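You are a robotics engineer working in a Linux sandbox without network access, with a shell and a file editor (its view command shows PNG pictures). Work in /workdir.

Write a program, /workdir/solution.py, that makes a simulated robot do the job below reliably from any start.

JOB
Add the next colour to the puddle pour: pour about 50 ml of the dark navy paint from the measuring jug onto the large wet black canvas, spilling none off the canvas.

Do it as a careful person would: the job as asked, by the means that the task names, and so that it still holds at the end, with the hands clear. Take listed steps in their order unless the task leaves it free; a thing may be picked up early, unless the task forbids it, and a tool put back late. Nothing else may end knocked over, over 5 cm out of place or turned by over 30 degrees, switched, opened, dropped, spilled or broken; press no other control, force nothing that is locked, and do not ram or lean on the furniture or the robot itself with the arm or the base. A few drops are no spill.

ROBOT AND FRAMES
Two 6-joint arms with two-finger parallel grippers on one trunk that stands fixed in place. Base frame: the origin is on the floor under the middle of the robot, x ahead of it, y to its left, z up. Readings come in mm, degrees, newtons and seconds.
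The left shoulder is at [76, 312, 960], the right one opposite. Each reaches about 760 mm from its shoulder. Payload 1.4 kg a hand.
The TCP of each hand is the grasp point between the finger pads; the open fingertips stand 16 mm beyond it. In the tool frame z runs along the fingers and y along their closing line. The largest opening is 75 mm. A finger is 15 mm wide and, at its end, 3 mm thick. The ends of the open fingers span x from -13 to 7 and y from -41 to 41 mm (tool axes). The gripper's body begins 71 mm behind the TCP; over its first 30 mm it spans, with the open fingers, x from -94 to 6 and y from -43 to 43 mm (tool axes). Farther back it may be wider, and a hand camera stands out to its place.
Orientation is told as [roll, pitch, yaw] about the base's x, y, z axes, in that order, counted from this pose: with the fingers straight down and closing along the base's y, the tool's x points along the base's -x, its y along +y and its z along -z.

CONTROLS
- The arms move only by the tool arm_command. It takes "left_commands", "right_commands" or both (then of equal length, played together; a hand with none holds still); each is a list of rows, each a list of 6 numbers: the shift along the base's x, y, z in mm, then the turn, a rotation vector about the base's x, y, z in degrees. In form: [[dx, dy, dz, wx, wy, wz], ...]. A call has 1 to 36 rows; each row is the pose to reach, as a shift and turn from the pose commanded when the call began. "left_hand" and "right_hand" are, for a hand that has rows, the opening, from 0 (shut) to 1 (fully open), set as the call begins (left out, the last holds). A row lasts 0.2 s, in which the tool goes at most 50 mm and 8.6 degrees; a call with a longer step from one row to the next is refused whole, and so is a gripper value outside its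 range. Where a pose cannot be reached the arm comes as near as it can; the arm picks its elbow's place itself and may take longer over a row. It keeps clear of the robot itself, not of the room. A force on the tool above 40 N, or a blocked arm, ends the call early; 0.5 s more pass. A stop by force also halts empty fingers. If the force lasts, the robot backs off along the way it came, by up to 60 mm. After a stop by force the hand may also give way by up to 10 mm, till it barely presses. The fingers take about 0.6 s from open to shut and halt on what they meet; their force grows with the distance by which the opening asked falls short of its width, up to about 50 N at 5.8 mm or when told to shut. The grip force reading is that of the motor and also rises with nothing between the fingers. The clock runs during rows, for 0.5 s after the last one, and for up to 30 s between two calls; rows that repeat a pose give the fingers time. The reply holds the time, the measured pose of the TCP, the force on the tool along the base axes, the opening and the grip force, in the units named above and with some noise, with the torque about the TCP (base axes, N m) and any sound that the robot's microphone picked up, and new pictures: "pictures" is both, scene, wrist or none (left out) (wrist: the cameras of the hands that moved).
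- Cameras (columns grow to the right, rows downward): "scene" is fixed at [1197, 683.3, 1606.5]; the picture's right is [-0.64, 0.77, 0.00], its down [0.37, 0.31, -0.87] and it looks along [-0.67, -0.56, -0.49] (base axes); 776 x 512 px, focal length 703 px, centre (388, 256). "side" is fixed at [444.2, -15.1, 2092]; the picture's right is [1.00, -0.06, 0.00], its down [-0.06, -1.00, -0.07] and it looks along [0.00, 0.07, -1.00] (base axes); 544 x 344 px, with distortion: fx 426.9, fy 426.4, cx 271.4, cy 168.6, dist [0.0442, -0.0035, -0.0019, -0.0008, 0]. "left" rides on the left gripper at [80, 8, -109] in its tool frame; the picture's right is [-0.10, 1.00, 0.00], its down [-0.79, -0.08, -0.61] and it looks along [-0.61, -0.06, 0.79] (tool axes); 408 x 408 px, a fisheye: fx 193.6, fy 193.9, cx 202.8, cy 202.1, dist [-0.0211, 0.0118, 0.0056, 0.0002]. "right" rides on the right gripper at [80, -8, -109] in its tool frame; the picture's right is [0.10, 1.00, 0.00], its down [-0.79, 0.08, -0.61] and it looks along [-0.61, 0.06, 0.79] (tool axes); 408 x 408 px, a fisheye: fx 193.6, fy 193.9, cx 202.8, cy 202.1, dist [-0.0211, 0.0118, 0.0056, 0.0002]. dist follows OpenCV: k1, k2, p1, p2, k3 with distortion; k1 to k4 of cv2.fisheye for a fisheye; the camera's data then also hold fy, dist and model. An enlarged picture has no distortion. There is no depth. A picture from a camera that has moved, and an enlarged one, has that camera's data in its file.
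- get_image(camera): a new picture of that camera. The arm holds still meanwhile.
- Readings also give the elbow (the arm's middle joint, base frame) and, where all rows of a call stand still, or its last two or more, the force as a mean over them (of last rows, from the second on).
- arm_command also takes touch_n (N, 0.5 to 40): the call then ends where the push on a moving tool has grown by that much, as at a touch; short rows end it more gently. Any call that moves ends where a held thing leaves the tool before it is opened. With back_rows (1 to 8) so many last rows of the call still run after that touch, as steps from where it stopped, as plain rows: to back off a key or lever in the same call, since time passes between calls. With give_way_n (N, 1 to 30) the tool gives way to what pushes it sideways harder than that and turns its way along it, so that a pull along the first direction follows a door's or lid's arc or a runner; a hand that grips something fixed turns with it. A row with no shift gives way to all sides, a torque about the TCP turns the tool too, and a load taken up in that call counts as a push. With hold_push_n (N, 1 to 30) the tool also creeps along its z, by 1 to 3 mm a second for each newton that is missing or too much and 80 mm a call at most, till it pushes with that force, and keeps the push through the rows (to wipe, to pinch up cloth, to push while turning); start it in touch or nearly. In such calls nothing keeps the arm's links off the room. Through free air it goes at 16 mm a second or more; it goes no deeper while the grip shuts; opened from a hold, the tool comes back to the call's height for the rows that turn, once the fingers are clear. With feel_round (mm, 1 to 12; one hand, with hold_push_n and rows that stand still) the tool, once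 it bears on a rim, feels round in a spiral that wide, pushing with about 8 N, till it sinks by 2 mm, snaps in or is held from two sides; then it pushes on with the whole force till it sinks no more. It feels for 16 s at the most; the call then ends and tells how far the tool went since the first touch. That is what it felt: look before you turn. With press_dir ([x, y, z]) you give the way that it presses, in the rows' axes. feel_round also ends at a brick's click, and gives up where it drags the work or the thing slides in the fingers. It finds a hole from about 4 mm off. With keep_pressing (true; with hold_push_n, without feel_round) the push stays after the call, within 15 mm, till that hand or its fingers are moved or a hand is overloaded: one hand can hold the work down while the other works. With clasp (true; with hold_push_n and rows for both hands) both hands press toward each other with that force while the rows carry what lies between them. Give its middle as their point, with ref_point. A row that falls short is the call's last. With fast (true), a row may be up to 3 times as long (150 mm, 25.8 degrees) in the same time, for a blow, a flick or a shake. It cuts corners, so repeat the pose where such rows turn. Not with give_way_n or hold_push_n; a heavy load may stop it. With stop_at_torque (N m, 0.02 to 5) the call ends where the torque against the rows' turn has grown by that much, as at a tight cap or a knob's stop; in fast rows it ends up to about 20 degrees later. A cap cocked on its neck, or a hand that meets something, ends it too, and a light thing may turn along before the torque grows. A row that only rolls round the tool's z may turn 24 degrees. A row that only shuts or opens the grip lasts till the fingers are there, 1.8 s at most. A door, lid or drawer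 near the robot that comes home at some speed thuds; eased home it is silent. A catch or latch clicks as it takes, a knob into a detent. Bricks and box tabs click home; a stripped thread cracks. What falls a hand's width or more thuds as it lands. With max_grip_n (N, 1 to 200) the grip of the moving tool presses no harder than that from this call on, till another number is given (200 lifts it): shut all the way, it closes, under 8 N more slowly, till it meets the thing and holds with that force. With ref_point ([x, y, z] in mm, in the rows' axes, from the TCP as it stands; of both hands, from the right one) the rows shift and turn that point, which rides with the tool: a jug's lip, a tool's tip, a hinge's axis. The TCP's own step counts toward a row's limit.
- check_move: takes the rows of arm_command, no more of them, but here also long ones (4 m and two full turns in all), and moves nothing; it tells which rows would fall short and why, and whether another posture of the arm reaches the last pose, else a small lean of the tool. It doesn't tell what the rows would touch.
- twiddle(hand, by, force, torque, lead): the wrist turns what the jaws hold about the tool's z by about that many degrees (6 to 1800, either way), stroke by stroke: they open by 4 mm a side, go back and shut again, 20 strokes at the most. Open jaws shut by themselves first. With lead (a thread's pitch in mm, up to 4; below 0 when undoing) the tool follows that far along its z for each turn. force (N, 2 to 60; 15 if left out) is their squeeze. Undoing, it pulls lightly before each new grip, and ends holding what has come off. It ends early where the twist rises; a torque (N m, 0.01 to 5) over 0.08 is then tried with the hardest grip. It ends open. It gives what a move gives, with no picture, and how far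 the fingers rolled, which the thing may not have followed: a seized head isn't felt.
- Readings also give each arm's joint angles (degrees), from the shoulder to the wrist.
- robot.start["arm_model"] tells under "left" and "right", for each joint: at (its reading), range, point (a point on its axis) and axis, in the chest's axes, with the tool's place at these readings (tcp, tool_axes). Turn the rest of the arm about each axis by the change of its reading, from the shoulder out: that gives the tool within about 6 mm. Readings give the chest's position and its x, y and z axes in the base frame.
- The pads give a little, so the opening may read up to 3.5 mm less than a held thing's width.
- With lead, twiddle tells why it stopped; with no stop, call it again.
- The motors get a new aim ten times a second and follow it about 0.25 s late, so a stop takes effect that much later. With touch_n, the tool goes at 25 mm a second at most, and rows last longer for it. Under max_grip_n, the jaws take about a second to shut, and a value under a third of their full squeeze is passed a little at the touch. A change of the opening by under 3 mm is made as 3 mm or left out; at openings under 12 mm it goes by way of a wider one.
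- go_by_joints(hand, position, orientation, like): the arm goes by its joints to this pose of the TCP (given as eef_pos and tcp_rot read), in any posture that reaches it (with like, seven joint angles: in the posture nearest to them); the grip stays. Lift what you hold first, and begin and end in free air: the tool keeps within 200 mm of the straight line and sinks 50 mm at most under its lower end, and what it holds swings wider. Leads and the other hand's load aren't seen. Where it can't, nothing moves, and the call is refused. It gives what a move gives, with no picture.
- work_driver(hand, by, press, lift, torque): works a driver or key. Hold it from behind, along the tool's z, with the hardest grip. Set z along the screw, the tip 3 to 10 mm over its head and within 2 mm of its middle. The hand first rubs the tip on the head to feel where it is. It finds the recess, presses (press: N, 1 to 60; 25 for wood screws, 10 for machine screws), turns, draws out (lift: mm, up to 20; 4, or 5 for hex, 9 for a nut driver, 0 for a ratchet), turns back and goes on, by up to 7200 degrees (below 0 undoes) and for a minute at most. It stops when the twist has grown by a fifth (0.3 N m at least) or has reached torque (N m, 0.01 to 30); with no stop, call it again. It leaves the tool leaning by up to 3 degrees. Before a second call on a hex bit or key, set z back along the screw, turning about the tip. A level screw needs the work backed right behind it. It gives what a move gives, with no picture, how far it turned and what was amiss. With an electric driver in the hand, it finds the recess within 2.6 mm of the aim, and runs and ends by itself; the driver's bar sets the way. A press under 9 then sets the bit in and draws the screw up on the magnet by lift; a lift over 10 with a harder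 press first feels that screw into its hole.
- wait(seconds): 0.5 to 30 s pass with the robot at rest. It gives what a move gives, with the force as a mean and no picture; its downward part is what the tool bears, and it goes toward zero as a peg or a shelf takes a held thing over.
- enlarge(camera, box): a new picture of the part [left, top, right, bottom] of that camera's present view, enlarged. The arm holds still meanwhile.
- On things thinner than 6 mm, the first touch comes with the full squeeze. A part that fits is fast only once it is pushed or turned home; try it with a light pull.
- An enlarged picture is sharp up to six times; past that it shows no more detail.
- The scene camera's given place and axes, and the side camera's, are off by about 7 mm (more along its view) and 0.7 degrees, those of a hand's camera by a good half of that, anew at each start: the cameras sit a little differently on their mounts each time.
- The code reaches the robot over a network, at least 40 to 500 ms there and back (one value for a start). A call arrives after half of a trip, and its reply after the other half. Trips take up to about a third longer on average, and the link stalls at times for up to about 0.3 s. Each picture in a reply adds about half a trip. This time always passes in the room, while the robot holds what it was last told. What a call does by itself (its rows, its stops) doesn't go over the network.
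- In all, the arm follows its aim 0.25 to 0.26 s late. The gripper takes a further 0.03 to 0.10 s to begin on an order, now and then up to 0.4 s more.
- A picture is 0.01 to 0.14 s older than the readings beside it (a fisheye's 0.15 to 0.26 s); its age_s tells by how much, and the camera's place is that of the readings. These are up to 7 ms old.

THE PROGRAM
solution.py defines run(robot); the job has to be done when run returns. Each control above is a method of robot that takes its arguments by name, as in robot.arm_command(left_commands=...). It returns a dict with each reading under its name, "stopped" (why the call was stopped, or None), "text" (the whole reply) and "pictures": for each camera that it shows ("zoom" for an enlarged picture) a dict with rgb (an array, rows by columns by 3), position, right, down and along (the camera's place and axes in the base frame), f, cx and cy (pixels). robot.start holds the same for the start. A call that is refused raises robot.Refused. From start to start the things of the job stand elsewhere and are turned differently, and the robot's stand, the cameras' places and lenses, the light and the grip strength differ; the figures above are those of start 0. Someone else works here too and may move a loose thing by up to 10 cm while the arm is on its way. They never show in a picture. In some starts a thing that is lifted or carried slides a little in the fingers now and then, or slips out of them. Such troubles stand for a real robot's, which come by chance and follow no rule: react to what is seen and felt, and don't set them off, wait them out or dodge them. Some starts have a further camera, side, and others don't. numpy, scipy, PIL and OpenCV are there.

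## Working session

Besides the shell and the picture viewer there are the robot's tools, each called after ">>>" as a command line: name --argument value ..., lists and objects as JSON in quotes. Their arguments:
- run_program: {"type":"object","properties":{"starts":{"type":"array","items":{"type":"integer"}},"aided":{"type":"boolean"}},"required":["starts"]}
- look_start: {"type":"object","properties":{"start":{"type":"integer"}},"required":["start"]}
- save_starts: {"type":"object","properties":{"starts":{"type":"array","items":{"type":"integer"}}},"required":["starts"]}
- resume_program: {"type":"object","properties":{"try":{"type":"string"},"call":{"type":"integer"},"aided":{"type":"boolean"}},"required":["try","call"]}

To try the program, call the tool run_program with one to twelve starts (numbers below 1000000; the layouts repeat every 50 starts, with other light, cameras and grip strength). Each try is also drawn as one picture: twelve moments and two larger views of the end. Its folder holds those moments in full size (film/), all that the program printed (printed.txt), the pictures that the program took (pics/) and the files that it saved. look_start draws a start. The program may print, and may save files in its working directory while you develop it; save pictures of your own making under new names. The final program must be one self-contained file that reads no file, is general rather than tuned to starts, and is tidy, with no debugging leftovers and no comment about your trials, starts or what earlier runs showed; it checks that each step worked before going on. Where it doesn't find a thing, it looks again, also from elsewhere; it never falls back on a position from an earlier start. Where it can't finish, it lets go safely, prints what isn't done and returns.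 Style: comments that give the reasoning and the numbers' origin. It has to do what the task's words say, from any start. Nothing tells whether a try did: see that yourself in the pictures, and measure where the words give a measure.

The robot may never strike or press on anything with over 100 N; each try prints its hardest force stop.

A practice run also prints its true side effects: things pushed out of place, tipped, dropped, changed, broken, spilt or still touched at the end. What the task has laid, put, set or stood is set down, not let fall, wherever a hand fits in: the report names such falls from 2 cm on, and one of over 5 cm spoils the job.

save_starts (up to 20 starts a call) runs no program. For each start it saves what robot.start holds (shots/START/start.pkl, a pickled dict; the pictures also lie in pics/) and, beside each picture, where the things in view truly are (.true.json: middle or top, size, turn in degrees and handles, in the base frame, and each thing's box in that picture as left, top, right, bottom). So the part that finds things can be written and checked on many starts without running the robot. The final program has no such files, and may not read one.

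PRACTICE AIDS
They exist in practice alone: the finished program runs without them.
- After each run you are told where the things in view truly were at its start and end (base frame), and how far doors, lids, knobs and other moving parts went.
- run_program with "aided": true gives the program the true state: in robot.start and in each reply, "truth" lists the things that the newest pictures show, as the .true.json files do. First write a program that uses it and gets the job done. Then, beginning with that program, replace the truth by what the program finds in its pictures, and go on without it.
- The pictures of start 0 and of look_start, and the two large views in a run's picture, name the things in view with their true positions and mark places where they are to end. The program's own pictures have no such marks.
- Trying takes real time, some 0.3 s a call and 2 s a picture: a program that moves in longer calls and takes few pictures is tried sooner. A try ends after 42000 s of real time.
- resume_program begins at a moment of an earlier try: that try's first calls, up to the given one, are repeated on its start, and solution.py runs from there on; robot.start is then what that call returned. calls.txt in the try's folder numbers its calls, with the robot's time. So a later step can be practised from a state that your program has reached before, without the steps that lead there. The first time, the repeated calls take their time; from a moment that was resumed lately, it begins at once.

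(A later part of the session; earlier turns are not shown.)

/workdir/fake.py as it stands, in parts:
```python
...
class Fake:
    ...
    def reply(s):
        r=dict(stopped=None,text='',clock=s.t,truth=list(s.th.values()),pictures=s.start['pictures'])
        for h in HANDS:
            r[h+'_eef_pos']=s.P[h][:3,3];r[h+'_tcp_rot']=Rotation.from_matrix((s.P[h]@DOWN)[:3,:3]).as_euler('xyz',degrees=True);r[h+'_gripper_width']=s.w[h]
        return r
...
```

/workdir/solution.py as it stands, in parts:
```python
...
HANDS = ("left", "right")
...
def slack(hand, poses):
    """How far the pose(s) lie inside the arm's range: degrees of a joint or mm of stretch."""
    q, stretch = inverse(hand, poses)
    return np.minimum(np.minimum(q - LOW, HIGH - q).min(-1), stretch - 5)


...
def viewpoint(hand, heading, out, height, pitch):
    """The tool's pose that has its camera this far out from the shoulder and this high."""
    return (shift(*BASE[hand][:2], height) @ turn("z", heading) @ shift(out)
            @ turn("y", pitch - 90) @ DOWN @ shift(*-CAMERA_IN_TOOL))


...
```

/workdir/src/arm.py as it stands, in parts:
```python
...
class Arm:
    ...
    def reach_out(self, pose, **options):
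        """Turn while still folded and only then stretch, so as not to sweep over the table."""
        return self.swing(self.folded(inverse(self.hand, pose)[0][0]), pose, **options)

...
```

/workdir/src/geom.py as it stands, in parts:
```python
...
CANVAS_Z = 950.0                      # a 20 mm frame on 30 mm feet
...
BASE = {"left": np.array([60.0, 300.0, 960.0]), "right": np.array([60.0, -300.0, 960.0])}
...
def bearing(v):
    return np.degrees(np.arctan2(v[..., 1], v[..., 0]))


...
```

```bash
cd /workdir && cat src/arm.py src/pour.py src/main.py
```

```text
# -------------------------------------------------------------------- moving
def within_reach(hand, poses):
    """The poses, each drawn in towards the shoulder as far as it must be."""
    poses = np.array(poses)
    tries = np.repeat(poses[:, None], 200, 1)
    tries[..., :3, 3] += np.arange(200.0)[:, None] * inward(hand, poses[:, None, :3, 3])
    room = np.minimum(slack(hand, tries), 4)
    if room.max(1).min() < -2:
        raise GiveUp(f"the {hand} arm cannot follow its way")
    return tries[np.arange(len(poses)), room.argmax(1)]


def viewpoint(hand, heading, out, height, pitch):
    """The tool's pose that has its camera this far out from the shoulder and this high."""
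    return (shift(*BASE[hand][:2], height) @ turn("z", heading) @ shift(out)
            @ turn("y", pitch - 90) @ DOWN @ shift(*-CAMERA_IN_TOOL))


class Arm:
    """One arm, driven by absolute poses. Its joints are soft, so each pose is sent
    raised by as much as the load will pull it down."""

    def __init__(self, robot, hand):
        self.robot, self.hand = robot, hand
        self.read(robot.start)
        self.sent = self.aim = self.pose
        self.grip = None          # the tool's pose in the jug's frame while it holds it
        self.load = 0.0

    def read(self, reply):
        roll, pitch, yaw = reply[self.hand + "_tcp_rot"]
        self.pose = (shift(*reply[self.hand + "_eef_pos"]) @ turn("z", yaw) @ turn("y", pitch)
                     @ turn("x", roll) @ DOWN)
        self.width = reply[self.hand + "_gripper_width"]
        self.clock = reply["clock"]

    def raised(self, pose, load):
        q = inverse(self.hand, pose)[0]
        if load:
            centre = apply(np.linalg.inv(self.grip), JUG_MASS_CENTRE)
            heights = [apply(forward(self.hand, q + d), centre)[2] for d in np.eye(7, 6) * 0.01]
            lever = (np.array(heights[:6]) - heights[6]) / np.radians(0.01) / 1000
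            q = q + np.degrees(load * lever / STIFFNESS)
        # A pose beyond the arm's range would make the robot drop its command.
        q[2] = max(q[2], 28.0)
        return forward(self.hand, np.clip(q, LOW + 1.5, HIGH - 1.5))

    def follow(self, poses, opening=None, load=None, **options):
        """Go through the poses, one a row, taking the load up or off on the way."""
        poses = within_reach(self.hand, poses)
        loads = self.load + ((self.load if load is None else load) - self.load) * eased(len(poses))
        ahead = [self.raised(p, w) for p, w in zip(poses, loads)]
        self.aim, self.load = poses[-1], loads[-1]
        if opening is not None:
            options[self.hand + "_hand"] = opening
        stops = 0
        while ahead:
            rows, last = [], self.sent
            while ahead and len(rows) < 36:
                # A row may span 50 mm and 8.6 degrees; longer steps are divided.
                parts = max(np.linalg.norm(ahead[0][:3, 3] - last[:3, 3]) / 45,
                            np.linalg.norm(rotation_between(last, ahead[0])) / 8)
                last = ahead.pop(0) if parts <= 1 else blend(last, ahead[0], 1 / np.ceil(parts))
                rows.append(last)
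            options[self.hand + "_commands"] = [
                np.r_[p[:3, 3] - self.sent[:3, 3], rotation_between(self.sent, p)].tolist() for p in rows]
            reply = self.robot.arm_command(**options)
            self.read(reply)
            self.sent = rows[-1]
            stopped = reply["stopped"] or "out of reach" in reply["text"]
            if stopped:
                self.sent = self.pose      # the robot now counts from where the tool is
            if self.grip is not None and (self.width < 1.5 or "left the tool" in reply["text"]):
                self.aim, self.grip, self.load = self.pose, None, 0.0
                raise Slipped
            if stopped:
                stops += 1
                if stops > 1:
                    self.aim = self.pose
                    raise GiveUp(f"the {self.hand} arm was stopped on its way")
                # Joint friction can pass for a force, so the rest is tried once more.
                reached = np.argmin([np.linalg.norm(p[:3, 3] - self.pose[:3, 3])
                                     + 5 * np.linalg.norm(rotation_between(p, self.pose)) for p in rows])
                ahead = [blend(self.pose, rows[reached], s) for s in eased(4)] + rows[reached:] + ahead
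        return reply

    def line(self, pose, mm=25.0, degrees=4.0, **options):
        """Straight to the pose, at a mean of so many mm or degrees a row."""
        rows = max(np.linalg.norm(pose[:3, 3] - self.aim[:3, 3]) / mm,
                   np.linalg.norm(rotation_between(self.aim, pose)) / degrees, 3)
        return self.follow([blend(self.aim, pose, s) for s in eased(int(min(rows, 36)))], **options)

    def swing(self, *poses, **options):
        """Through the poses by turning each joint evenly, for long ways through free air."""
        q = inverse(self.hand, within_reach(self.hand, [self.aim, *poses]))[0]
        return self.follow([forward(self.hand, a + (b - a) * s) for a, b in zip(q, q[1:])
                            for s in eased(int(max(np.abs(b - a).max() / 6, 3)))], **options)

    def lift(self, base, start, end, rows, **options):
        """Straight up or down between two heights over a pose."""
        return self.follow(shift(z=start + (end - start) * eased(rows)) @ base, **options)

    def hold(self, rows, **options):
        return self.follow([self.aim] * rows, **options)

    def unfold(self):
        """From the start, where the hand may hang below the table's edge: first straight
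        up, with the fingers leaning outward, as the wrist needs it at that height."""
        p = self.pose[:3, 3]
        high = shift(p[0], p[1], max(p[2] + 40, 1090.0))
        self.line(high @ turn("z", bearing(p - BASE[self.hand])) @ turn("y", -35) @ DOWN, opening=1.0)
        self.park()

    def folded(self, heading):
        return viewpoint(self.hand, heading, 30, 1140, 45)

    def reach_out(self, pose, **options):
        """Turn while still folded and only then stretch, so as not to sweep over the table."""
        return self.swing(self.folded(inverse(self.hand, pose)[0][0]), pose, **options)

    def park(self):
        """Folded over its own shoulder, where it hides nothing from the scene camera."""
        self.swing(self.folded(inverse(self.hand, self.aim)[0][0]),
                   self.folded(20 if self.hand == "left" else -20), opening=1.0)


# ------------------------------------------------------- measuring the paint
WANTED = 50.0            # ml
PUDDLE_DEPTH = 4.0


class Puddle:
    """The poured paint, seen as the dark disc that covers the light rings."""

    def __init__(self, picture, rings):
        self.rings = rings
        steps = np.arange(-90.0, 91.0)
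        points = grid(steps, steps).reshape(181, 181, 2)
        before = self.red(picture)
        inside = np.linalg.norm(points, axis=-1) < RINGS_R + 3
        self.black = np.median(before[~inside])
        self.light = inside & (before - self.black > 0.45 * (np.percentile(before[inside], 85) - self.black))
        self.points, self.before = points[self.light], before[self.light] - self.black
        self.disc = None

    def red(self, picture):
        return top_view(picture, self.rings, 90)[..., 0]

    def ml(self, picture):
        covered = self.red(picture)[self.light] - self.black < 0.45 * self.before
        if covered.sum() < 40:
            return 0.0
        if self.disc is None:
            self.disc = np.r_[np.median(self.points[covered], 0), np.sqrt(covered.sum() / 2.0)]
        last = self.disc

        def misfit(disc):
            within = 0.5 + 0.5 * np.tanh((disc[2] - np.linalg.norm(self.points - disc[:2], axis=1)) / 4)
            return np.r_[within - covered, 0.3 * (disc - last)[:2]]

        self.disc = least_squares(misfit, last, max_nfev=25).x
        return np.pi * self.disc[2] ** 2 * PUDDLE_DEPTH / 1000


# ------------------------------------------------------------------- the job
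class Job:
    def __init__(self, robot):
        self.robot = robot
        self.arms = {hand: Arm(robot, hand) for hand in HANDS}
        self.jug = self.canvas = self.edge = None
        self.correction = np.zeros(3)     # from the scene camera's places to the arms'
        self.poured = 0.0

    def zoom(self, camera, picture, points):
        return self.robot.enlarge(camera=camera, box=box_around(picture, points))["pictures"]["zoom"]

    # -------- looking
    def views(self):
        """(camera, picture) of the table: the scene camera twice, then each hand's from above."""
        for _ in range(2):
            yield "scene", self.robot.get_image(camera="scene")["pictures"]["scene"]
        for heading, hand in itertools.product((15, -35), HANDS):
            arm = self.arms[hand]
            pose = viewpoint(hand, heading if hand == "right" else -heading, 170, 1290, 55)
            picture = arm.reach_out(pose, pictures="wrist")["pictures"][hand]
            try:
                yield hand, picture
            finally:
                arm.park()

    def see_jug(self, camera, picture, table):
        for guess in jug_places(Edges(picture), table, 4, 80, 3):
            at = guess[:3, 3]
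            edges = Edges(self.zoom(camera, picture, [circle(at, 80), circle(at + JUG_H * UP, 115)]))
            sight = unit(at - picture["position"])
            places = across_view(picture, at, 10) + np.arange(-90, 91, 15)[:, None, None] * sight
            score, jug, lead = find_jug(edges, places.reshape(-1, 3))
            if score > 0.62 and lead > 0.025:
                return jug

    def see_canvas(self, camera, picture, table):
        score, rings = find_rings(picture, table + (CANVAS_Z - TABLE_Z) * UP)
        if score > 0.65:
            close = self.zoom(camera, picture, circle(rings[:3, 3], 130))
            score, rings = find_rings(close, across_view(picture, rings[:3, 3], 10))
            lead, canvas = find_canvas(picture, rings[:3, 3])
            if score > 0.7 and lead > 0.05:
                return canvas

    def survey(self):
        """Find the jug, the canvas and the table's edge, looking on till all are seen."""
        jug = canvas = None
        for camera, picture in self.views():
            table = grid(np.arange(100, 1100, 6.0), np.arange(-1000, 1000, 6.0), [TABLE_Z])
            table = table[in_view(picture, project(picture, table + 50 * UP))]
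            if jug is None:
                jug = self.see_jug(camera, picture, table)
            # Once paint covers the rings, the canvas is taken to lie where it did.
            if canvas is None and not self.poured:
                canvas = self.see_canvas(camera, picture, table)
                if canvas is not None:
                    self.canvas = self.level(canvas, CANVAS_Z)
            if jug is not None and canvas is not None and self.edge is None:
                score, edge = find_edge(picture, jug[:3, 3], canvas)
                if score > 0.15:
                    self.edge = edge
            if jug is not None and self.edge and (self.poured or canvas is not None):
                self.jug = self.level(jug, CANVAS_Z if canvas_gap(self.canvas, jug[:3, 3]) < 0 else TABLE_Z)
                return
        raise GiveUp("no upright jug is to be seen" if jug is None else "the canvas or the table's edge is not to be seen")

    def level(self, pose, height):
        return standing(np.r_[(pose[:3, 3] + self.correction)[:2], height], bearing(pose[:3, 0]))

    # -------- handling the jug
    def take(self, arm, place, slant, side):
        """Pinch the jug's wall. Returns the shift from the true places to this arm's readings."""
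        grip = pinch(place, slant, side)
        # The readings are off by up to 25 mm and 6 degrees, so the hand aims by its own camera:
        # from 70 mm over the rim, which then shows as an open ellipse.
        rise = JUG_H + 70 - apply(grip, CAMERA_IN_TOOL)[2]
        look = self.jug @ shift(*(max(rise, 95) * UP - 35 * unit(grip[:3, 2] * [1, 1, 0]))) @ grip
        arm.reach_out(look, opening=0.5)
        score, seen = refind_jug(arm.robot.get_image(camera=arm.hand)["pictures"][arm.hand], self.jug)
        if score < 0.5:
            raise Slipped
        held_at = grip[:3, 3]
        offset = apply(seen, held_at) - apply(self.jug, held_at)
        grips = [pinch(place, s, side) for s in range(slant, 71)]
        grips = [g for g in grips if slack(arm.hand, seen @ g) > 4]
        if not grips:
            self.correction += offset * [1, 1, 0]
            self.margin += 5
            raise Slipped
        goal = seen @ grips[0]
        arm.line(shift(z=HOVER) @ goal, mm=10)
        arm.lift(goal, HOVER, -2, 8)
        # Friction leaves the arm a few mm short of its aim.
        short = goal[:3, 3] - arm.pose[:3, 3]
        if np.linalg.norm(short) > 3:
            arm.line(shift(*short.clip(-10, 10)) @ arm.aim)
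        if arm.pose[2, 3] - goal[2, 3] < 10:
            arm.hold(5, opening=0.0)
        # The 3 mm wall, being curved, keeps the jaws 4 to 13 mm apart.
        if not 3 < arm.width < 16:
            raise Slipped
        upright = shift(*offset) @ self.jug
        arm.grip = np.linalg.inv(upright) @ goal
        return offset

    def lift(self, arm, height):
        """Raise the jug, and make sure that it has come up."""
        start = arm.pose[2, 3]
        base = shift(z=start - arm.aim[2, 3]) @ arm.aim
        arm.lift(base, arm.aim[2, 3] - start, height, 8 + int(height / 15), load=JUG_WEIGHT)
        short = start + height - arm.pose[2, 3]
        if short > 8:
            arm.lift(base, height, height + min(short, 25) - 4, 5)
        if start + height - arm.pose[2, 3] > 22:
            raise GiveUp("the jug does not come up")

    def carry(self, arm, to):
        """Move the jug on a straight line, gently, since paint slops."""
        start = arm.aim @ np.linalg.inv(arm.grip)
        rows = 10 + max(np.linalg.norm(to[:3, 3] - start[:3, 3]) / 25, np.linalg.norm(rotation_between(start, to)) / 6)
        arm.follow([blend(start, to, s) @ arm.grip for s in eased(int(min(rows, 36)))])

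    def put(self, arm, stand):
        """Set the jug down: let the table take its weight, then open by degrees."""
        goal = shift(z=-4) @ stand @ arm.grip
        arm.follow([blend(arm.aim, goal, s) for s in eased(8 + int(abs(arm.aim[2, 3] - goal[2, 3]) / 12))])
        arm.hold(6, load=-1.0)
        arm.aim, arm.grip, arm.load = arm.pose, None, 0.0
        arm.hold(2, opening=(arm.width + 4) / 75)
        self.withdraw(arm)

    def withdraw(self, arm):
        arm.hold(2, opening=0.45)
        arm.lift(arm.aim, 0, np.clip(1110 - arm.aim[2, 3], 50, 100), 7)
        arm.park()

    # -------- pouring
    def watch(self, arm):
        """Point this arm's camera at the rings. Returns a function that gives the ml lying there."""
        rings = rings_of(self.canvas)
        away = np.linalg.norm((rings - BASE[arm.hand])[:2])
        out = np.clip(away - 430, 100, 310)
        pose = viewpoint(arm.hand, bearing(rings - BASE[arm.hand]), out, 1300,
                         np.degrees(np.arctan2(1300 - CANVAS_Z, away - out)) + 5)
        arm.reach_out(pose)
        picture = arm.hold(3, pictures="wrist")["pictures"][arm.hand]
        close = self.zoom(arm.hand, picture, across_view(picture, rings, 190))
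        score, seen = find_rings(close, across_view(picture, rings, 130))
        area = circle(seen[:3, 3], 150)
        close = self.zoom(arm.hand, picture, area)
        score, seen = find_rings(close, across_view(picture, seen[:3, 3], 10))
        if score < 0.7:
            raise GiveUp("the rings are not to be seen")
        puddle = Puddle(close, seen)
        return lambda: puddle.ml(self.zoom(arm.hand, picture, area))

    def pour(self, arm, spot):
        tilt = 0.0

        def tip(to, rows):
            nonlocal tilt
            arm.follow([spot @ tipped(tilt + (to - tilt) * s) @ arm.grip for s in eased(rows)])
            tilt = to

        measure = self.watch(self.arms[other(arm.hand)])
        tip(38, 24)
        ml = 0.0
        while ml < 36 and tilt < MAX_TILT:
            last, ml = ml, measure()
            if ml - last < 0.3:
                tip(tilt + (1.0 if not ml else 0.5), 2)
        tip(tilt - 9, 5)
        for _ in range(4):
            self.poured = measure()
            arm.hold(3)
        tip(0, 36)
        self.poured = measure()
        self.arms[other(arm.hand)].park()

    def do(self):
        for arm in self.arms.values():
            arm.unfold()
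        relays, self.margin, home = 0, 0, None
        for _ in range(10):
            self.survey()
            on_canvas = self.jug[2, 3] > TABLE_Z
            if self.poured and not on_canvas:
                return
            if not on_canvas:
                edge = self.edge[0] + self.correction, self.edge[1]
                hand, how, stand = plan_step(self.jug, self.canvas, edge, 40 + 30 * relays, self.margin)
                home = self.jug
            arm = self.arms[hand]
            try:
                offset = shift(*self.take(arm, *how))
                if stand is not None:
                    self.lift(arm, RELAY_LIFT)
                    self.carry(arm, shift(z=RELAY_LIFT) @ offset @ stand)
                    self.put(arm, offset @ stand)
                    relays += 1
                    continue
                self.lift(arm, CARRY_LIFT + TABLE_Z - self.jug[2, 3])
                if not self.poured:
                    spot = plan_pour(hand, arm.grip, offset @ self.canvas)[1]
                    self.carry(arm, within_reach(hand, [spot @ tipped(0) @ arm.grip])[0] @ np.linalg.inv(arm.grip))
                    self.pour(arm, spot)
                above = shift(z=CARRY_LIFT) @ offset @ home
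                self.carry(arm, within_reach(hand, [above @ arm.grip])[0] @ np.linalg.inv(arm.grip))
                self.put(arm, offset @ home)
            except Slipped:
                self.withdraw(arm)
        raise GiveUp("the jug could not be handled")


def run(robot):
    job = Job(robot)
    try:
        job.do()
        print(f"poured about {job.poured:.0f} ml")
    except GiveUp as why:
        print("not done:", why)
```

```bash
cd /workdir && cat src/vis.py src/devlog.py build.sh
```

```text
# ------------------------------------------------------------------- pictures
def project(picture, points):
    """Pixel positions of points in the base frame."""
    d = np.asarray(points, float) - picture["position"]
    x, y, z = d @ picture["right"], d @ picture["down"], d @ picture["along"]
    k = picture.get("dist")
    if picture.get("model") == "fisheye":
        r = np.hypot(x, y) + 1e-9
        a = np.arctan2(r, z)
        a2 = a * a
        s = a * (1 + a2 * (k[0] + a2 * (k[1] + a2 * (k[2] + a2 * k[3])))) / r
        x, y = x * s, y * s
    else:
        z = np.maximum(z, 1.0)
        x, y = x / z, y / z
        if k is not None:
            r2 = np.minimum(x * x + y * y, 2.0)
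            s = 1 + r2 * (k[0] + r2 * (k[1] + r2 * k[4]))
            x, y = (x * s + 2 * k[2] * x * y + k[3] * (r2 + 2 * x * x),
                    y * s + k[2] * (r2 + 2 * y * y) + 2 * k[3] * x * y)
    return np.stack([picture["cx"] + picture["f"] * x,
                     picture["cy"] + picture.get("fy", picture["f"]) * y], -1)


def box_around(picture, points):
    """The part of the picture that holds the points, for enlarge."""
    size = np.array(picture["rgb"].shape[1::-1])
    uv = project(picture, points).reshape(-1, 2)
    low = np.clip(uv.min(0), 0, size - 24)
    return [int(v) for v in np.r_[low, np.clip(uv.max(0), low + 24, size)]]


def circle(centre, radius, n=24):
    return centre + radius * direction(np.arange(n) * 360 / n)


def sample(image, uv):
    """The image's values at these pixels (the border's beyond it)."""
    flat = uv.reshape(-1, uv.shape[-2], 2).astype(np.float32)
    values = cv2.remap(image, flat, None, cv2.INTER_LINEAR, borderMode=cv2.BORDER_REPLICATE)
    return values.reshape(uv.shape[:-1] + image.shape[2:])


def in_view(picture, uv):
    return ((uv > 1) & (uv < np.array(picture["rgb"].shape[1::-1]) - 2)).all(-1)


class Edges:
    """A picture's edges, as the distance to the nearest one for each direction."""

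    def __init__(self, picture):
        self.picture = picture
        # On a log scale an edge is as strong in dim light as in bright.
        grey = cv2.GaussianBlur(np.log(picture["rgb"].mean(2, dtype=np.float32) + 25), (0, 0), 0.9)
        gx, gy = (cv2.Sobel(grey, cv2.CV_32F, k, 1 - k) * 1000 for k in (1, 0))
        # Weaker than twice the grain of the dark parts is no edge.
        least = max(130, 3.2 * np.percentile(np.hypot(gx, gy)[(grey < np.median(grey)) & (grey > np.log(28))], 25))
        edge = cv2.Canny(gx.astype(np.int16), gy.astype(np.int16), least, 2 * least, L2gradient=True) > 0
        angle = np.degrees(np.arctan2(gy, gx))
        gaps = np.stack([cv2.distanceTransform(np.uint8(~edge | (np.abs(wrap(angle - a)) > 20)), cv2.DIST_L2, 3)
                         for a in range(0, 360, 15)])
        self.gaps = np.concatenate([gaps, np.minimum(gaps[:12], gaps[12:])]).reshape(-1, grey.shape[1])

    def match(self, lines, tolerance, dark_left=False):
        """For each piece of the lines (..., points, 3): how near it lies to an edge, from
        0 to 1, and whether it is in view. tolerance is in mm at the thing."""
        uv = project(self.picture, lines)
        step, at = np.diff(uv, axis=-2), (uv[..., 1:, :] + uv[..., :-1, :]) / 2
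        way = np.rint((bearing(step) + 90) / 15)
        seen = in_view(self.picture, at)
        at[..., 1] += (way % 24 if dark_left else 24 + way % 12) * len(self.picture["rgb"])
        away = np.linalg.norm(lines[..., :1, :] - self.picture["position"], axis=-1)
        pixels = np.maximum(tolerance * self.picture["f"] / away, 1.2)
        return seen / (1 + (sample(self.gaps, at) / pixels) ** 2), seen


def best(fits):
    return max(fits, key=lambda fit: fit[0])


def refine(score, pose, spread, about, tolerances, tries=150):
    """The pose near this one that scores best (cross-entropy search). spread: how
    far off it may be, in mm and degrees along and about its own axes."""
    random = np.random.default_rng(0)
    mean, shape = np.zeros(6), np.diag(np.square(spread) + 1e-9)

    def moved(steps):
        m = shift(*(steps[:, :3] + about).T)
        m[:, :3, :3] = Rotation.from_rotvec(steps[:, 3:], degrees=True).as_matrix()
        return pose @ m @ shift(*-np.array(about))

    for tolerance in tolerances:
        steps = random.multivariate_normal(mean, shape, tries)
        top = steps[np.argsort(-score(moved(steps), tolerance))[:tries // 7]]
        shape = 0.35 * shape + 0.65 * (top - mean).T @ (top - mean) / len(top)
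        mean = top.mean(0)
    found = moved(mean[None])
    return score(found, tolerances[-1])[0], found[0]


# ------------------------------------------------------------ seeing the jug
def wall_radius(z):
    return FOOT_R + (RIM_R - FOOT_R) * z / JUG_H


def wall(angle, z):
    """Points of the jug's outline; the spout runs down its front as a ridge."""
    r = wall_radius(z)
    r = np.maximum(r, (r + SPOUT * (z / JUG_H) ** 2.5) * np.cos(np.radians(angle)))
    return r[..., None] * direction(angle) + z[..., None] * UP


def jug_score(edges, poses, tolerance, round_only=False):
    """How well the jug's outline at each pose lies on the picture's edges, from 0 to 1."""
    def match(points, dark_left=False):
        return edges.match(points @ poses[:, :3, :3].transpose(0, 2, 1) + poses[:, None, :3, 3],
                           tolerance, dark_left)

    eye = np.einsum("ni,nij->nj", edges.picture["position"] - poses[:, :3, 3], poses[:, :3, :3])[:, None]
    # Sides and foot: where the line of sight grazes the cone, dark on the inside.
    graze = np.degrees(np.arccos(np.clip(wall_radius(eye[..., 2]) / np.hypot(eye[..., 0], eye[..., 1]), -1, 1)))
    up = np.linspace(4, 104, 11)
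    parts = [match(wall(bearing(eye) - graze, up[::-1]), True),
             match(wall(bearing(eye) + graze * np.linspace(-0.9, 0.9, 13), np.ones(13)), True),
             match(wall(bearing(eye) + graze, up), True)]
    # The rim: both edges of a 2.6 mm bead that is drawn out to the spout.
    angles = np.linspace(-180, 180, 29 if round_only else 61)
    radius = RIM_R + (not round_only) * SPOUT * np.exp(-(angles[:, None] / 15) ** 2)
    rim = radius * direction(angles) + (JUG_H - 1.3) * UP
    across = 1.3 * unit(np.cross(np.gradient(rim, axis=0), eye - rim))
    parts += [match(rim + across), match(rim - across)]
    if not round_only:
        # The handle: a strip of 15 by 4 mm that hangs 92 mm from the axis, where it stands out beside the jug.
        strip = np.linspace([-92, 0, 42], [-92, 0, 98], 9)
        sight = unit((eye - strip[4]) * [1, 1, 0])
        corner = np.sign(np.cross(sight, UP)) * [2, 7.5, 0]
        free = 92 * np.abs(sight[..., 1]) > 62
        for near, seen in match(strip + corner), match(strip - corner):
            parts.append((np.where(free, near, 0.5 * seen), seen))
    near, seen = (np.concatenate(p, 1) for p in zip(*parts))
    # What lies outside the picture counts as much as a chance match.
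    return (near + 0.35 * ~seen).mean(1)


def lean(poses):
    return np.degrees(np.arccos(np.clip(poses[..., 2, 2], -1, 1)))


def grid(*ranges):
    return np.stack(np.meshgrid(*ranges), -1).reshape(-1, len(ranges))


def across_view(picture, point, reach):
    """A grid of places round a point, at right angles to the line of sight."""
    sight = unit(point - picture["position"])
    side = unit(np.cross(sight, UP))
    steps = np.arange(-reach, reach + 1, 5.0)
    return point + grid(steps, steps) @ np.array([side, np.cross(sight, side)])


def peaks(points, scores, apart, count):
    """The indices of the best points that lie this far apart."""
    found = []
    for i in np.argsort(-scores)[:3000]:
        if len(found) < count and all(np.linalg.norm(points[i] - points[j]) > apart for j in found):
            found.append(i)
    return found


def jug_places(edges, points, tolerance, apart, count):
    """The most jug-like of these places, however the jug is turned."""
    poses = standing(points, bearing(points - edges.picture["position"]))
    scores = np.concatenate([jug_score(edges, poses[i:i + 2000], tolerance, True)
                             for i in range(0, len(poses), 2000)])
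    return poses[peaks(points, scores, apart, count)]


def fit_jug(edges, pose, mm, degrees, turned):
    """(score, pose) from a guess that is off by about so many mm, degrees of lean and
    degrees of turn. With no turn, the spout and handle are left out."""
    back = np.linalg.inv(pose)

    def score(poses, tolerance):
        change = back @ poses
        strain = (lean(change) / degrees) ** 2 + (bearing(change[:, :3, 0]) / 8) ** 2
        return jug_score(edges, poses, tolerance, not turned) - 0.002 * strain

    return max((refine(score, pose, [wide, wide, wide, degrees, degrees, turned], 90 * UP, np.geomspace(wide, 1, 26))
                for wide in (mm, mm / 2)), key=lambda f: f[0])


def find_jug(edges, places):
    """(score, pose, lead) of the jug at about one of these places. The lead is by how
    much the spout's direction beats any other."""
    body = best(fit_jug(edges, pose, 6, 2.5, 0) for pose in jug_places(edges, places, 4, 15, 4))[1]
    yaws = np.arange(0.0, 360.0, 3.0)
    scores = jug_score(edges, body @ turn("z", yaws), 2)
    fits = [fit_jug(edges, body @ turn("z", yaws[i]), 3, 2, 4) for i in peaks(direction(yaws), scores, 0.6, 5)]
    score, pose = best(fits)
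    return score, pose, score - max((s for s, p in fits if p[:3, 0] @ pose[:3, 0] < 0.9), default=0)


def refind_jug(picture, expected):
    """(score, pose) of the jug close to where, and turned as, it is expected."""
    edges, steps = Edges(picture), np.arange(-45.0, 46.0, 5.0)
    poses = shift(*grid(steps, steps, steps[2:-2]).T) @ expected
    scores = jug_score(edges, poses, 4)
    return best(fit_jug(edges, poses[i], 5, 2.5, 4) for i in peaks(poses[:, :3, 3], scores, 14, 5))


# --------------------------------------------------------- seeing the canvas
def ring_score(picture, red, poses):
    """How well the picture shows the earlier colours' rings at each pose, from -1 to 1."""
    radii = np.arange(22.0, 96.0, 3.0)
    # Their brightness from the middle out: gold and white, black, white, copper, white, canvas.
    pattern = np.interp(radii, [34, 39, 43, 48, 57, 63, 65, 70, 76, 82], [1, .1, .1, 1, 1, .45, .45, .9, .8, 0])
    points = (radii[:, None, None] * direction(np.arange(16) * 22.5 + 7 * radii[:, None])).reshape(-1, 3)
    seen = sample(red, project(picture, points @ poses[:, :3, :3].transpose(0, 2, 1) + poses[:, None, :3, 3]))
    return unit(seen - seen.mean(1, keepdims=True)) @ unit(np.repeat(pattern - pattern.mean(), 16))


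def find_rings(picture, points):
    """(score, pose) of the rings, which lie at about one of these places."""
    red = cv2.GaussianBlur(picture["rgb"][..., 0].astype(np.float32), (0, 0), 0.7)
    poses = standing(points, 0.0)
    scores = np.concatenate([ring_score(picture, red, poses[i:i + 1000]) for i in range(0, len(poses), 1000)])
    return max((refine(lambda p, _: ring_score(picture, red, p), poses[i], [8, 8, 8, 2, 2, 0], 0 * UP, range(40))
                for i in peaks(points, scores, 12, 3)), key=lambda f: f[0])


def top_view(picture, pose, half):
    """The plane of this pose seen from above, a pixel to the mm."""
    steps = np.arange(-half, half + 1.0)
    points = apply(pose, grid(steps, steps, [0.0])).reshape(len(steps), -1, 3)
    return sample(picture["rgb"].astype(np.float32), project(picture, points))


def brightness(picture, points):
    """The log of the grey value at the points, and whether they are in view."""
    uv = project(picture, points)
    return sample(np.log(picture["rgb"].mean(2, dtype=np.float32) + 25), uv), in_view(picture, uv)


def find_canvas(picture, rings):
    """(score, pose) of the canvas round its rings: black within its outline, the light table outside."""
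    s = np.linspace(-0.95, 0.95, 20)
    sides = np.r_[grid(s, [-1, 1], [0]), grid([-1, 1], s, [0])]
    outline, outward = sides * np.r_[CANVAS_HALF, 0], np.trunc(sides)

    def score(poses, band):
        def placed(points):
            return points @ poses[:, :3, :3].transpose(0, 2, 1) + poses[:, None, :3, 3]

        # Towards the camera the frame's 20 mm side shows as well.
        facing = ((placed(outline + outward) - placed(outline)) * (picture["position"] - placed(outline))).sum(-1) > 0
        inside, seen = brightness(picture, placed(outline - band * outward))
        outside = brightness(picture, placed(outline + band * outward) - 20 * facing[..., None] * UP)[0]
        return (np.tanh(2 * (outside - inside)) * seen).mean(1) - (inside * seen).sum(1) / seen.sum(1).clip(1)

    poses = standing(rings, np.arange(0.0, 360.0, 1.5)) @ shift(*-RINGS_ON_CANVAS)
    scores = score(poses, 14) + score(poses, 28)
    first, second = peaks(poses[:, :3, 0], scores, 0.7, 2)
    return scores[first] - scores[second], poses[first]


def find_edge(picture, jug, canvas):
    """(score, (point, direction into the table)) of the table's edge between the robot
    and the jug: the light top on one side, the dark floor on the other."""
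    lines = grid(np.arange(-60.0, 61.0), np.arange(30.0, 400.0, 4.0))
    into = direction(lines[:, 0])
    feet = jug - into * lines[:, 1:]
    points = feet[:, None] + np.arange(-600, 601, 25)[:, None] * np.cross(UP, into)[:, None]
    bands = np.array([brightness(picture, points + d * into[:, None])[0] for d in (8, 50, -8, -60)])
    open_to_view = in_view(picture, project(picture, points)) & (canvas_gap(canvas, points) > 20)
    scores = (np.tanh(bands[:2].min(0) - bands[2:].max(0)).clip(0) * open_to_view).mean(1)
    return scores.max(), (feet[scores.argmax()], into[scores.argmax()])


# ---- development only
import pickle as _pk, time as _tm, sys as _sys
np.set_printoptions(precision=1, suppress=True, linewidth=200)
class Spy:
    def __init__(s, robot):
        s._r = robot; s.start = robot.start; s.Refused = robot.Refused; s.log = []; s.tag = ''; s.truth = {}
        s._f = open('log.pkl', 'wb'); s._note('start', {}, robot.start, 0)
    def _note(s, name, kw, r, dt):
        r = dict(r); r.pop('arm_model', None)
        for t in r.get('truth', []): s.truth[t['name']] = t
        r['pictures'] = {k: dict(p, rgb=cv2.imencode('.png', p['rgb'], [cv2.IMWRITE_PNG_COMPRESSION, 1])[1].tobytes()) for k, p in r.get('pictures', {}).items()}
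        st = []; f = _sys._getframe(2)
        while f and f.f_code.co_name != 'run': st.append(f.f_code.co_name); f = f.f_back
        arms = {h: dict(aim=a.aim, load=a.load, grip=a.grip, pose=a.pose) for h, a in getattr(s, 'arms', {}).items()}
        _pk.dump(dict(name=name, kw=kw, r=r, dt=dt, tag=s.tag, stack=st, arms=arms), s._f); s._f.flush()
    def note(s, **kw):
        _pk.dump(dict(name='note', **kw), s._f); s._f.flush()
    def __getattr__(s, name):
        if name == 'arms': raise AttributeError
        def call(**kw):
            t = _tm.time(); r = getattr(s._r, name)(**kw); s._note(name, kw, r, _tm.time() - t); return r
        return call
_Arm_init = Arm.__init__
def _init(self, robot, hand):
    _Arm_init(self, robot, hand)
    if not hasattr(robot, 'arms'): robot.arms = {}
    robot.arms[hand] = self
Arm.__init__ = _init
_spy = None
def _logged(name):
    f = globals()[name]
    def g(*a, **k):
        t = _tm.process_time(); r = f(*a, **k); _spy.note(fn=name, out=r, cpu=_tm.process_time() - t); return r
    globals()[name] = g
for _n in ('find_jug', 'refind_jug', 'find_rings', 'find_canvas', 'find_edge', 'plan_step'): _logged(_n)
_ml = Puddle.ml
def _ml2(self, p):
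    t = _tm.process_time(); r = _ml(self, p); _spy.note(fn='ml', out=r, disc=self.disc, cpu=_tm.process_time() - t); return r
Puddle.ml = _ml2
def _level(job, tag):
    J = job.jug[:3, 3]; a = min(job.arms.values(), key=lambda a: np.linalg.norm(J - BASE[a.hand])); d = J - BASE[a.hand]
    _spy.tag = 'x'; p = a.reach_out(viewpoint(a.hand, bearing(d), max(60, np.hypot(*d[:2]) - 150), 1150, 45), pictures='wrist')['pictures'][a.hand]
    _spy.tag = tag
    for m in (0, 6): job.zoom(a.hand, p, [circle(J, 50 + m), circle(J + JUG_H * UP, 90 + m)])
    _spy.tag = 'x'; a.park(); _spy.tag = ''
_survey = Job.survey
def _survey2(self):
    first = self.jug is None; _survey(self)
    if first: _level(self, 'L0')
    elif self.poured:
        _level(self, 'L1'); _spy.tag = 'end'
        for c in ('scene', 'side'):
            if c in _spy.start['pictures']: self.zoom(c, _spy.start['pictures'][c], circle(rings_of(self.canvas), 200))
        _spy.tag = ''
Job.survey = _survey2
_pour = Job.pour
def _pour2(self, arm, spot):
    _spy.note(fn='pour', spot=spot, canvas=self.canvas, grip=arm.grip); _spy.tag = 'held'
    J = (arm.pose @ np.linalg.inv(arm.grip))[:3, 3]; self.zoom('scene', _spy.start['pictures']['scene'], [circle(J, 100), circle(J + JUG_H * UP, 130)]); _spy.tag = ''
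    return _pour(self, arm, spot)
Job.pour = _pour2
_run = run
def run(robot):
    global _spy
    _spy = Spy(robot); _run(_spy)
./mk.sh src/geom.py src/plan.py src/arm.py src/vis.py src/pour.py src/main.py "$@"
```

```bash
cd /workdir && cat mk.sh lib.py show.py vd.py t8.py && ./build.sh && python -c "
from solution import *
for h in HANDS:
  for out in (100,150,200,250,280,300):
    print(h,out,[ (z,p,round(float(slack(h,viewpoint(h,20,out,z,p))))) for z in (1215,1230,1240) for p in (30,35,40,50)])
"
```

```text
#!/bin/bash
cat "$@" | grep -v -E '^from (kin|dev|vis) import' > solution.py
python -m py_compile solution.py
import sys
from data import things,start,table_frame,pic
from sheet import sheet
import os,glob,json,pickle,time
for _f in ('geom','plan','vis','pour'):
    if os.path.exists(f'src/{_f}.py'): exec(compile(open(f'src/{_f}.py').read(),f'src/{_f}.py','exec'))
np.set_printoptions(precision=1,suppress=True,linewidth=200)
def true_jug(t): return shift(*t['centre'][:2],t['foot_top_z'][0])@turn('z',t['yaw'])@shift(14.5)
def true_canvas(t): return shift(*t['centre'][:2],t['centre'][2]+25)@turn('z',t['yaw'])
ODD={7:(45,[0,0]),21:(45,[0,0])}
def true_edge(s):
    if s in(7,21):
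        n=direction(45.);return n*500,n
    F=table_frame(things(s));return apply(F,np.array([-135,0,900.])),F[:3,0]
def grip_par(g):
    side=1 if np.cross(g[:3,3],g[:3,2])[2]>0 else -1
    return int(round(bearing(g[:3,3])*side%360)),int(round(np.degrees(np.arccos(-g[2,2])))),side
def load(run):
    out=[]
    with open(f'runs/{run}/log.pkl','rb') as f:
        while True:
            try: out.append(pickle.load(f))
            except EOFError: return out
def dec(p): return dict(p,rgb=cv2.imdecode(np.frombuffer(p['rgb'],'u1'),1))
def tr(e,name='measuring jug'):
    for t in e['r'].get('truth',[]):
        if t['name']==name: return t
def rp(r,h):
    a=r[h+'_tcp_rot'];return shift(*r[h+'_eef_pos'])@turn('z',a[2])@turn('y',a[1])@turn('x',a[0])@DOWN
from lib import *
def sh(v):
    if isinstance(v,(tuple,list)): return '('+' '.join(sh(x) for x in v)+')'
    if isinstance(v,np.ndarray) and v.shape==(4,4): return '%s y%d l%.0f'%(v[:3,3].round().astype(int),bearing(v[:3,0]),lean(v))
    if isinstance(v,(float,np.floating)): return '%.2f'%v
    return str(v)
if __name__=='__main__':
  L=load(sys.argv[1]);a,b=(int(sys.argv[2]),int(sys.argv[3])) if len(sys.argv)>2 else (0,9999)
  for i,e in enumerate(L):
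    if not a<=i<=b: continue
    if e['name']=='note': print(i,*[sh(v) for k,v in e.items() if k not in('name','cpu')]);continue
    t=tr(e);ts=t and 'J'+sh(true_jug(t))[:-3]+' t%d'%t['tilt'] or ''
    if e['name']!='arm_command': continue
    h='left' if 'left_commands' in e['kw'] else 'right';r=e['r'];P=rp(r,h);A=e['arms'][h]['aim']
    print(i,e['tag'] or '/'.join(e['stack'][1:3][::-1]),h[0],'t%.0f'%r['clock'],'dt%.0f'%e['dt'],P[:3,3].round().astype(int),'e',(P[:3,3]-A[:3,3]).round().astype(int),'st%d'%inverse(h,P)[1],'w',r[h+'_gripper_width'],ts,r['stopped'] or '',[k+str(r[k]) for k in r if 'sound' in k or 'heard' in k] or '')
from t8 import *
def items(pat,tag,name):
    out=[]
    for run in sorted(glob.glob('runs/'+pat)):
        L=load(run[5:]);last=None
        for i,e in enumerate(L):
            if e['name']=='note': continue
            last=tr(e) or last
            if e.get('tag')==tag and e['name']==name:
                for k,p in e['r']['pictures'].items():
                    if k not in('scene','side') or tag=='parked': out.append((f"{run[14:]} {i}",dec(p),true_jug(last)))
    return out
def draw(p,lines,t='',col=(0,255,0),k=1):
    im=cv2.resize(p['rgb'],None,fx=k,fy=k,interpolation=cv2.INTER_CUBIC)
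    for l in lines: cv2.polylines(im,[np.int32(((project(p,l)+.5)*k-.5)*16)],False,col,1,16,4)
    return lab(im,t)
class Rec:
    def __init__(s,p): s.picture=p;s.l=[]
    def match(s,l,t,d=False): s.l.append(l[0]);z=np.zeros((1,l.shape[1]-1));return z,z>0
def drawjug(p,J,t='',k=1):
    r=Rec(getattr(p,'picture',p));jug_score(r,J[None],1);return draw(r.picture,r.l,t,k=k)
def top(J): return apply(J,np.array([0,0,110.]))
def unwrap_inside(p,J,zs,half=40):
    eye=apply(np.linalg.inv(J),np.array(p['position']));a=bearing(eye)+180+np.linspace(-half,half,81)
    pts=(wall_radius(zs)-2)[:,None,None]*direction(a)+zs[:,None,None]*UP
    t=(JUG_H-pts[...,2])/(eye[2]-pts[...,2]);x=pts+(eye-pts)*t[...,None];vis=np.hypot(x[...,0],x[...,1])<61
    return sample(p['rgb'].astype('f4'),project(p,apply(J,pts))),vis
from lib import *
def mosaic(ims,cols,out,w=408):
    ims=[cv2.resize(i,(w,int(w*i.shape[0]/i.shape[1]))) for i in ims]
    h=max(i.shape[0] for i in ims)
    ims=[np.pad(i,((0,h-i.shape[0]),(0,0),(0,0))) for i in ims]
    while len(ims)%cols: ims.append(0*ims[0])
    cv2.imwrite(out,np.vstack([np.hstack(ims[i:i+cols]) for i in range(0,len(ims),cols)])[...,::-1])
def lab(im,t):
    im=im.copy();cv2.putText(im,t,(4,16),0,.5,(255,255,0),1,16);return im
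if __name__=='__main__':
    L=load(sys.argv[1]);ims=[]
    for i in map(int,sys.argv[2:]):
        for k,p in L[i]['r']['pictures'].items(): ims.append(lab(dec(p)['rgb'],f"{i} {L[i]['tag']} {k}"))
    mosaic(ims,4,'v/a.png')
left 100 [(1215, 30, 20), (1215, 35, 16), (1215, 40, 12), (1215, 50, 5), (1230, 30, 17), (1230, 35, 13), (1230, 40, 9), (1230, 50, 1), (1240, 30, 14), (1240, 35, 10), (1240, 40, 6), (1240, 50, -2)]
left 150 [(1215, 30, 26), (1215, 35, 21), (1215, 40, 16), (1215, 50, 8), (1230, 30, 22), (1230, 35, 17), (1230, 40, 12), (1230, 50, 4), (1240, 30, 19), (1240, 35, 14), (1240, 40, 10), (1240, 50, 0)]
left 200 [(1215, 30, 29), (1215, 35, 24), (1215, 40, 19), (1215, 50, 9), (1230, 30, 25), (1230, 35, 20), (1230, 40, 14), (1230, 50, 4), (1240, 30, 22), (1240, 35, 17), (1240, 40, 11), (1240, 50, 0)]
left 250 [(1215, 30, 31), (1215, 35, 25), (1215, 40, 19), (1215, 50, 7), (1230, 30, 27), (1230, 35, 20), (1230, 40, 13), (1230, 50, -1), (1240, 30, 23), (1240, 35, 15), (1240, 40, 6), (1240, 50, -11)]
left 280 [(1215, 30, 31), (1215, 35, 24), (1215, 40, 15), (1215, 50, -1), (1230, 30, 22), (1230, 35, 12), (1230, 40, 2), (1230, 50, -14), (1240, 30, 13), (1240, 35, 3), (1240, 40, -7), (1240, 50, -23)]
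left 300 [(1215, 30, 26), (1215, 35, 15), (1215, 40, 5), (1215, 50, -12), (1230, 30, 13), (1230, 35, 2), (1230, 40, -8), (1230, 50, -25), (1240, 30, 4), (1240, 35, -7), (1240, 40, -16), (1240, 50, -33)]
right 100 [(1215, 30, 20), (1215, 35, 16), (1215, 40, 12), (1215, 50, 5), (1230, 30, 17), (1230, 35, 13), (1230, 40, 9), (1230, 50, 1), (1240, 30, 14), (1240, 35, 10), (1240, 40, 6), (1240, 50, -2)]
right 150 [(1215, 30, 26), (1215, 35, 21), (1215, 40, 16), (1215, 50, 8), (1230, 30, 22), (1230, 35, 17), (1230, 40, 12), (1230, 50, 4), (1240, 30, 19), (1240, 35, 14), (1240, 40, 10), (1240, 50, 0)]
right 200 [(1215, 30, 29), (1215, 35, 24), (1215, 40, 19), (1215, 50, 9), (1230, 30, 25), (1230, 35, 20), (1230, 40, 14), (1230, 50, 4), (1240, 30, 22), (1240, 35, 17), (1240, 40, 11), (1240, 50, 0)]
right 250 [(1215, 30, 31), (1215, 35, 25), (1215, 40, 19), (1215, 50, 7), (1230, 30, 27), (1230, 35, 20), (1230, 40, 13), (1230, 50, -1), (1240, 30, 23), (1240, 35, 15), (1240, 40, 6), (1240, 50, -11)]
right 280 [(1215, 30, 31), (1215, 35, 24), (1215, 40, 15), (1215, 50, -1), (1230, 30, 22), (1230, 35, 12), (1230, 40, 2), (1230, 50, -14), (1240, 30, 13), (1240, 35, 3), (1240, 40, -7), (1240, 50, -23)]
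right 300 [(1215, 30, 26), (1215, 35, 15), (1215, 40, 5), (1215, 50, -12), (1230, 30, 13), (1230, 35, 2), (1230, 40, -8), (1230, 50, -25), (1240, 30, 4), (1240, 35, -7), (1240, 40, -16), (1240, 50, -33)]
```

```bash
cd /workdir && python show.py 018_start1 | cut -c1-200 | tail -90
```

```text
1 unfold/line l t3 dt2 [ 305  300 1088] e [-1  1 -2] st143 w 75.0 J[ 521 -239  900] y111 t0  
2 park/swing l t5 dt2 [ 214  357 1122] e [0 1 2] st154 w 75.0 J[ 521 -239  900] y111 t0  
3 unfold/line r t8 dt2 [ 307 -299 1086] e [ 1  1 -4] st144 w 75.0 J[ 521 -239  900] y111 t0  
4 park/swing r t10 dt2 [ 216 -356 1121] e [2 0 1] st155 w 75.0 J[ 521 -239  900] y111 t0  
7 find_jug (0.84 [ 535 -232  895] y110 l1 0.09)
8 find_rings (0.95 [697  97 954] y0 l2)
10 find_rings (0.94 [697  98 955] y0 l2)
11 find_canvas (1.52 [765 152 955] y178 l0)
12 find_edge (0.33 ([ 396.9 -234.1  894.6] [1. 0. 0.]))
13 x r t20 dt4 [ 515 -234 1131] e [-3  0  2] st36 w 75.0 J[ 521 -239  900] y111 t0  
16 x r t25 dt4 [ 214 -355 1121] e [0 1 2] st155 w 75.0 J[ 521 -239  900] y111 t0  
17 plan_step (right (127 45 1) [ 487 -172  900] y-160 l0)
18 reach_out/swing r t29 dt4 [ 474 -271 1093] e [-4  0 -1] st80 w 37.9 J[ 521 -239  900] y111 t0  
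20 refind_jug (0.69 [ 532 -231  902] y107 l4)
21 take/line r t32 dt3 [ 500 -291 1060] e [-1 -1  6] st94 w 37.9 J[ 521 -239  900] y111 t0  
22 take/lift r t35 dt2 [ 502 -290  997] e [0 0 3] st134 w 37.9 J[ 521 -239  900] y111 t0  
23 take/hold r t37 dt2 [ 502 -290  995] e [0 0 0] st136 w 7.7 J[ 525 -237  900] y110 t0  
24 lift/lift r t39 dt4 [ 500 -289 1025] e [-2  2 -2] st115 w 7.6 J[ 522 -236  922] y110 t2  
25 do/carry r t45 dt7 [ 533 -205 1028] e [-1 -4 -1] st33 w 7.6 J[ 483 -179  923] y-161 t3  
26 do/put r t48 dt4 [ 535 -202 1001] e [ 1 -1  9] st49 w 7.6 J[ 485 -175  899] y-161 t1  
27 put/hold r t49 dt2 [ 536 -203  999] e [ 2 -2  6] st50 w 7.4 J[ 486 -176  899] y-161 t1  
28 put/hold r t50 dt1 [ 536 -204 1000] e [ 0 -1  0] st50 w 11.3 J[ 485 -176  900] y-161 t0  
29 withdraw/hold r t52 dt1 [ 536 -204 1000] e [ 0 -1  0] st50 w 33.5 J[ 485 -176  900] y-161 t0  
30 withdraw/lift r t54 dt2 [ 512 -207 1089] e [  3   2 -10] st9 w 33.5 J[ 485 -176  900] y-161 t0  
31 park/swing r t58 dt3 [ 214 -356 1122] e [1 0 2] st154 w 74.8 J[ 485 -176  900] y-161 t0  
34 find_jug (0.80 [ 497 -169  894] y-160 l1 0.08)
35 find_rings (0.95 [697  97 955] y0 l2)
37 find_rings (0.94 [697  99 956] y0 l2)
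38 find_canvas (1.59 [765 153 956] y178 l0)
39 plan_step (left (134 58 -1) None)
40 reach_out/swing l t70 dt6 [ 495 -100 1108] e [-3  1  4] st13 w 37.9 J[ 485 -176  900] y-161 t0  
42 refind_jug (0.57 [ 478 -178  902] y-162 l3)
43 take/line l t74 dt2 [ 514 -123 1065] e [-1  1 10] st18 w 37.9 J[ 485 -176  900] y-161 t0  
44 take/lift l t76 dt2 [ 516 -126  992] e [ 1 -2 -4] st48 w 37.9 J[ 485 -176  900] y-161 t0  
45 take/line l t77 dt1 [ 516 -126  993] e [ 2 -4 -8] st48 w 37.9 J[ 485 -176  900] y-161 t0  
46 take/hold l t79 dt35 [ 518 -125 1000] e [ 4 -4 -1] st48 w 10.4 J[ 479 -173  899] y-175 t2  
47 lift/lift l t82 dt5 [ 509 -116 1082] e [  2  -1 -10] st9 w 10.2 J[ 469 -163  979] y-175 t1  
48 lift/lift l t84 dt2 [ 507 -114 1086] e [  3  -2 -13] st9 w 10.2 J[ 467 -161  982] y-175 t1  
49 do/carry l t88 dt27 [ 608   70 1139] e [ -66 -147   58] st30 w 0.0 J[546 -40 950] y180 t0 stopped in row 13 (left hand): the held thing left the tool; the commanded pose is now the measured one 
50 withdraw/hold l t89 dt2 [ 608   70 1139] e [0 0 0] st30 w 34.0 J[546 -40 950] y180 t0  
51 withdraw/lift l t92 dt2 [ 596   74 1176] e [  4  -2 -13] st10 w 34.0 J[546 -40 950] y180 t0  
52 park/swing l t98 dt5 [ 214  356 1120] e [0 0 1] st155 w 74.5 J[546 -40 950] y180 t0  
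55 find_jug (0.79 [556 -35 945] y179 l1 0.08)
56 find_rings (0.95 [697  97 955] y0 l2)
58 find_rings (0.94 [697  99 956] y0 l2)
59 find_canvas (1.53 [766 151 956] y177 l0)
60 reach_out/swing l t107 dt4 [ 538   51 1157] e [-2  2  3] st8 w 37.5 J[546 -40 950] y180 t0  
62 refind_jug (0.55 [538 -49 950] y-177 l4)
63 take/line l t111 dt3 [ 577    5 1106] e [-3  3  3] st8 w 37.5 J[546 -40 950] y180 t0  
64 take/lift l t113 dt2 [ 589   -3 1044] e [2 0 1] st33 w 37.5 J[548 -41 950] y180 t0  
65 take/hold l t115 dt2 [ 592   -4 1048] e [ 5 -1  6] st33 w 11.2 J[543 -38 949] y171 t1  
66 lift/lift l t118 dt44 [ 583   -5 1091] e [-3 -3  1] st10 w 2.5 J[543 -58 947] y-166 t4  
67 do/carry l t122 dt10 [ 680  204 1087] e [-2 -5 10] st9 w 2.4 J[677 137 949] y-130 t2  
68 pour [680  94 946] y-144 l0 [766 151 950] y177 l0 [-47 -38  99] y-24 l121
```

```bash
cd /workdir && python - <<'E'
import re
s=open('src/main.py').read()
s=s.replace("170, 1290, 55)","200, 1215, 50)")
s=s.replace("""        out = np.clip(away - 430, 100, 310)
        pose = viewpoint(arm.hand, bearing(rings - BASE[arm.hand]), out, 1300,
                         np.degrees(np.arctan2(1300 - CANVAS_Z, away - out)) + 5)
        arm.reach_out(pose)
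""","""        arm.reach_out(viewpoint(arm.hand, bearing(rings - BASE[arm.hand]), np.clip(away - 430, 100, 280), 1232, 35))
""")
s=s.replace("""        arm.grip = np.linalg.inv(upright) @ goal
""","""        arm.grip, arm.full_width = np.linalg.inv(upright) @ goal, arm.width
""")
open('src/main.py','w').write(s)
s=open('src/arm.py').read()
s=s.replace("""(self.width < 1.5 or "left the tool" in reply["text"])""","""(self.width < 0.45 * self.full_width or "left the tool" in reply["text"])""")
s=s.replace("""        self.load = 0.0

    def read""","""        self.load = self.full_width = 0.0

    def read""")
open('src/arm.py','w').write(s)
E
./build.sh src/devlog.py
```

```text
(no output)
```

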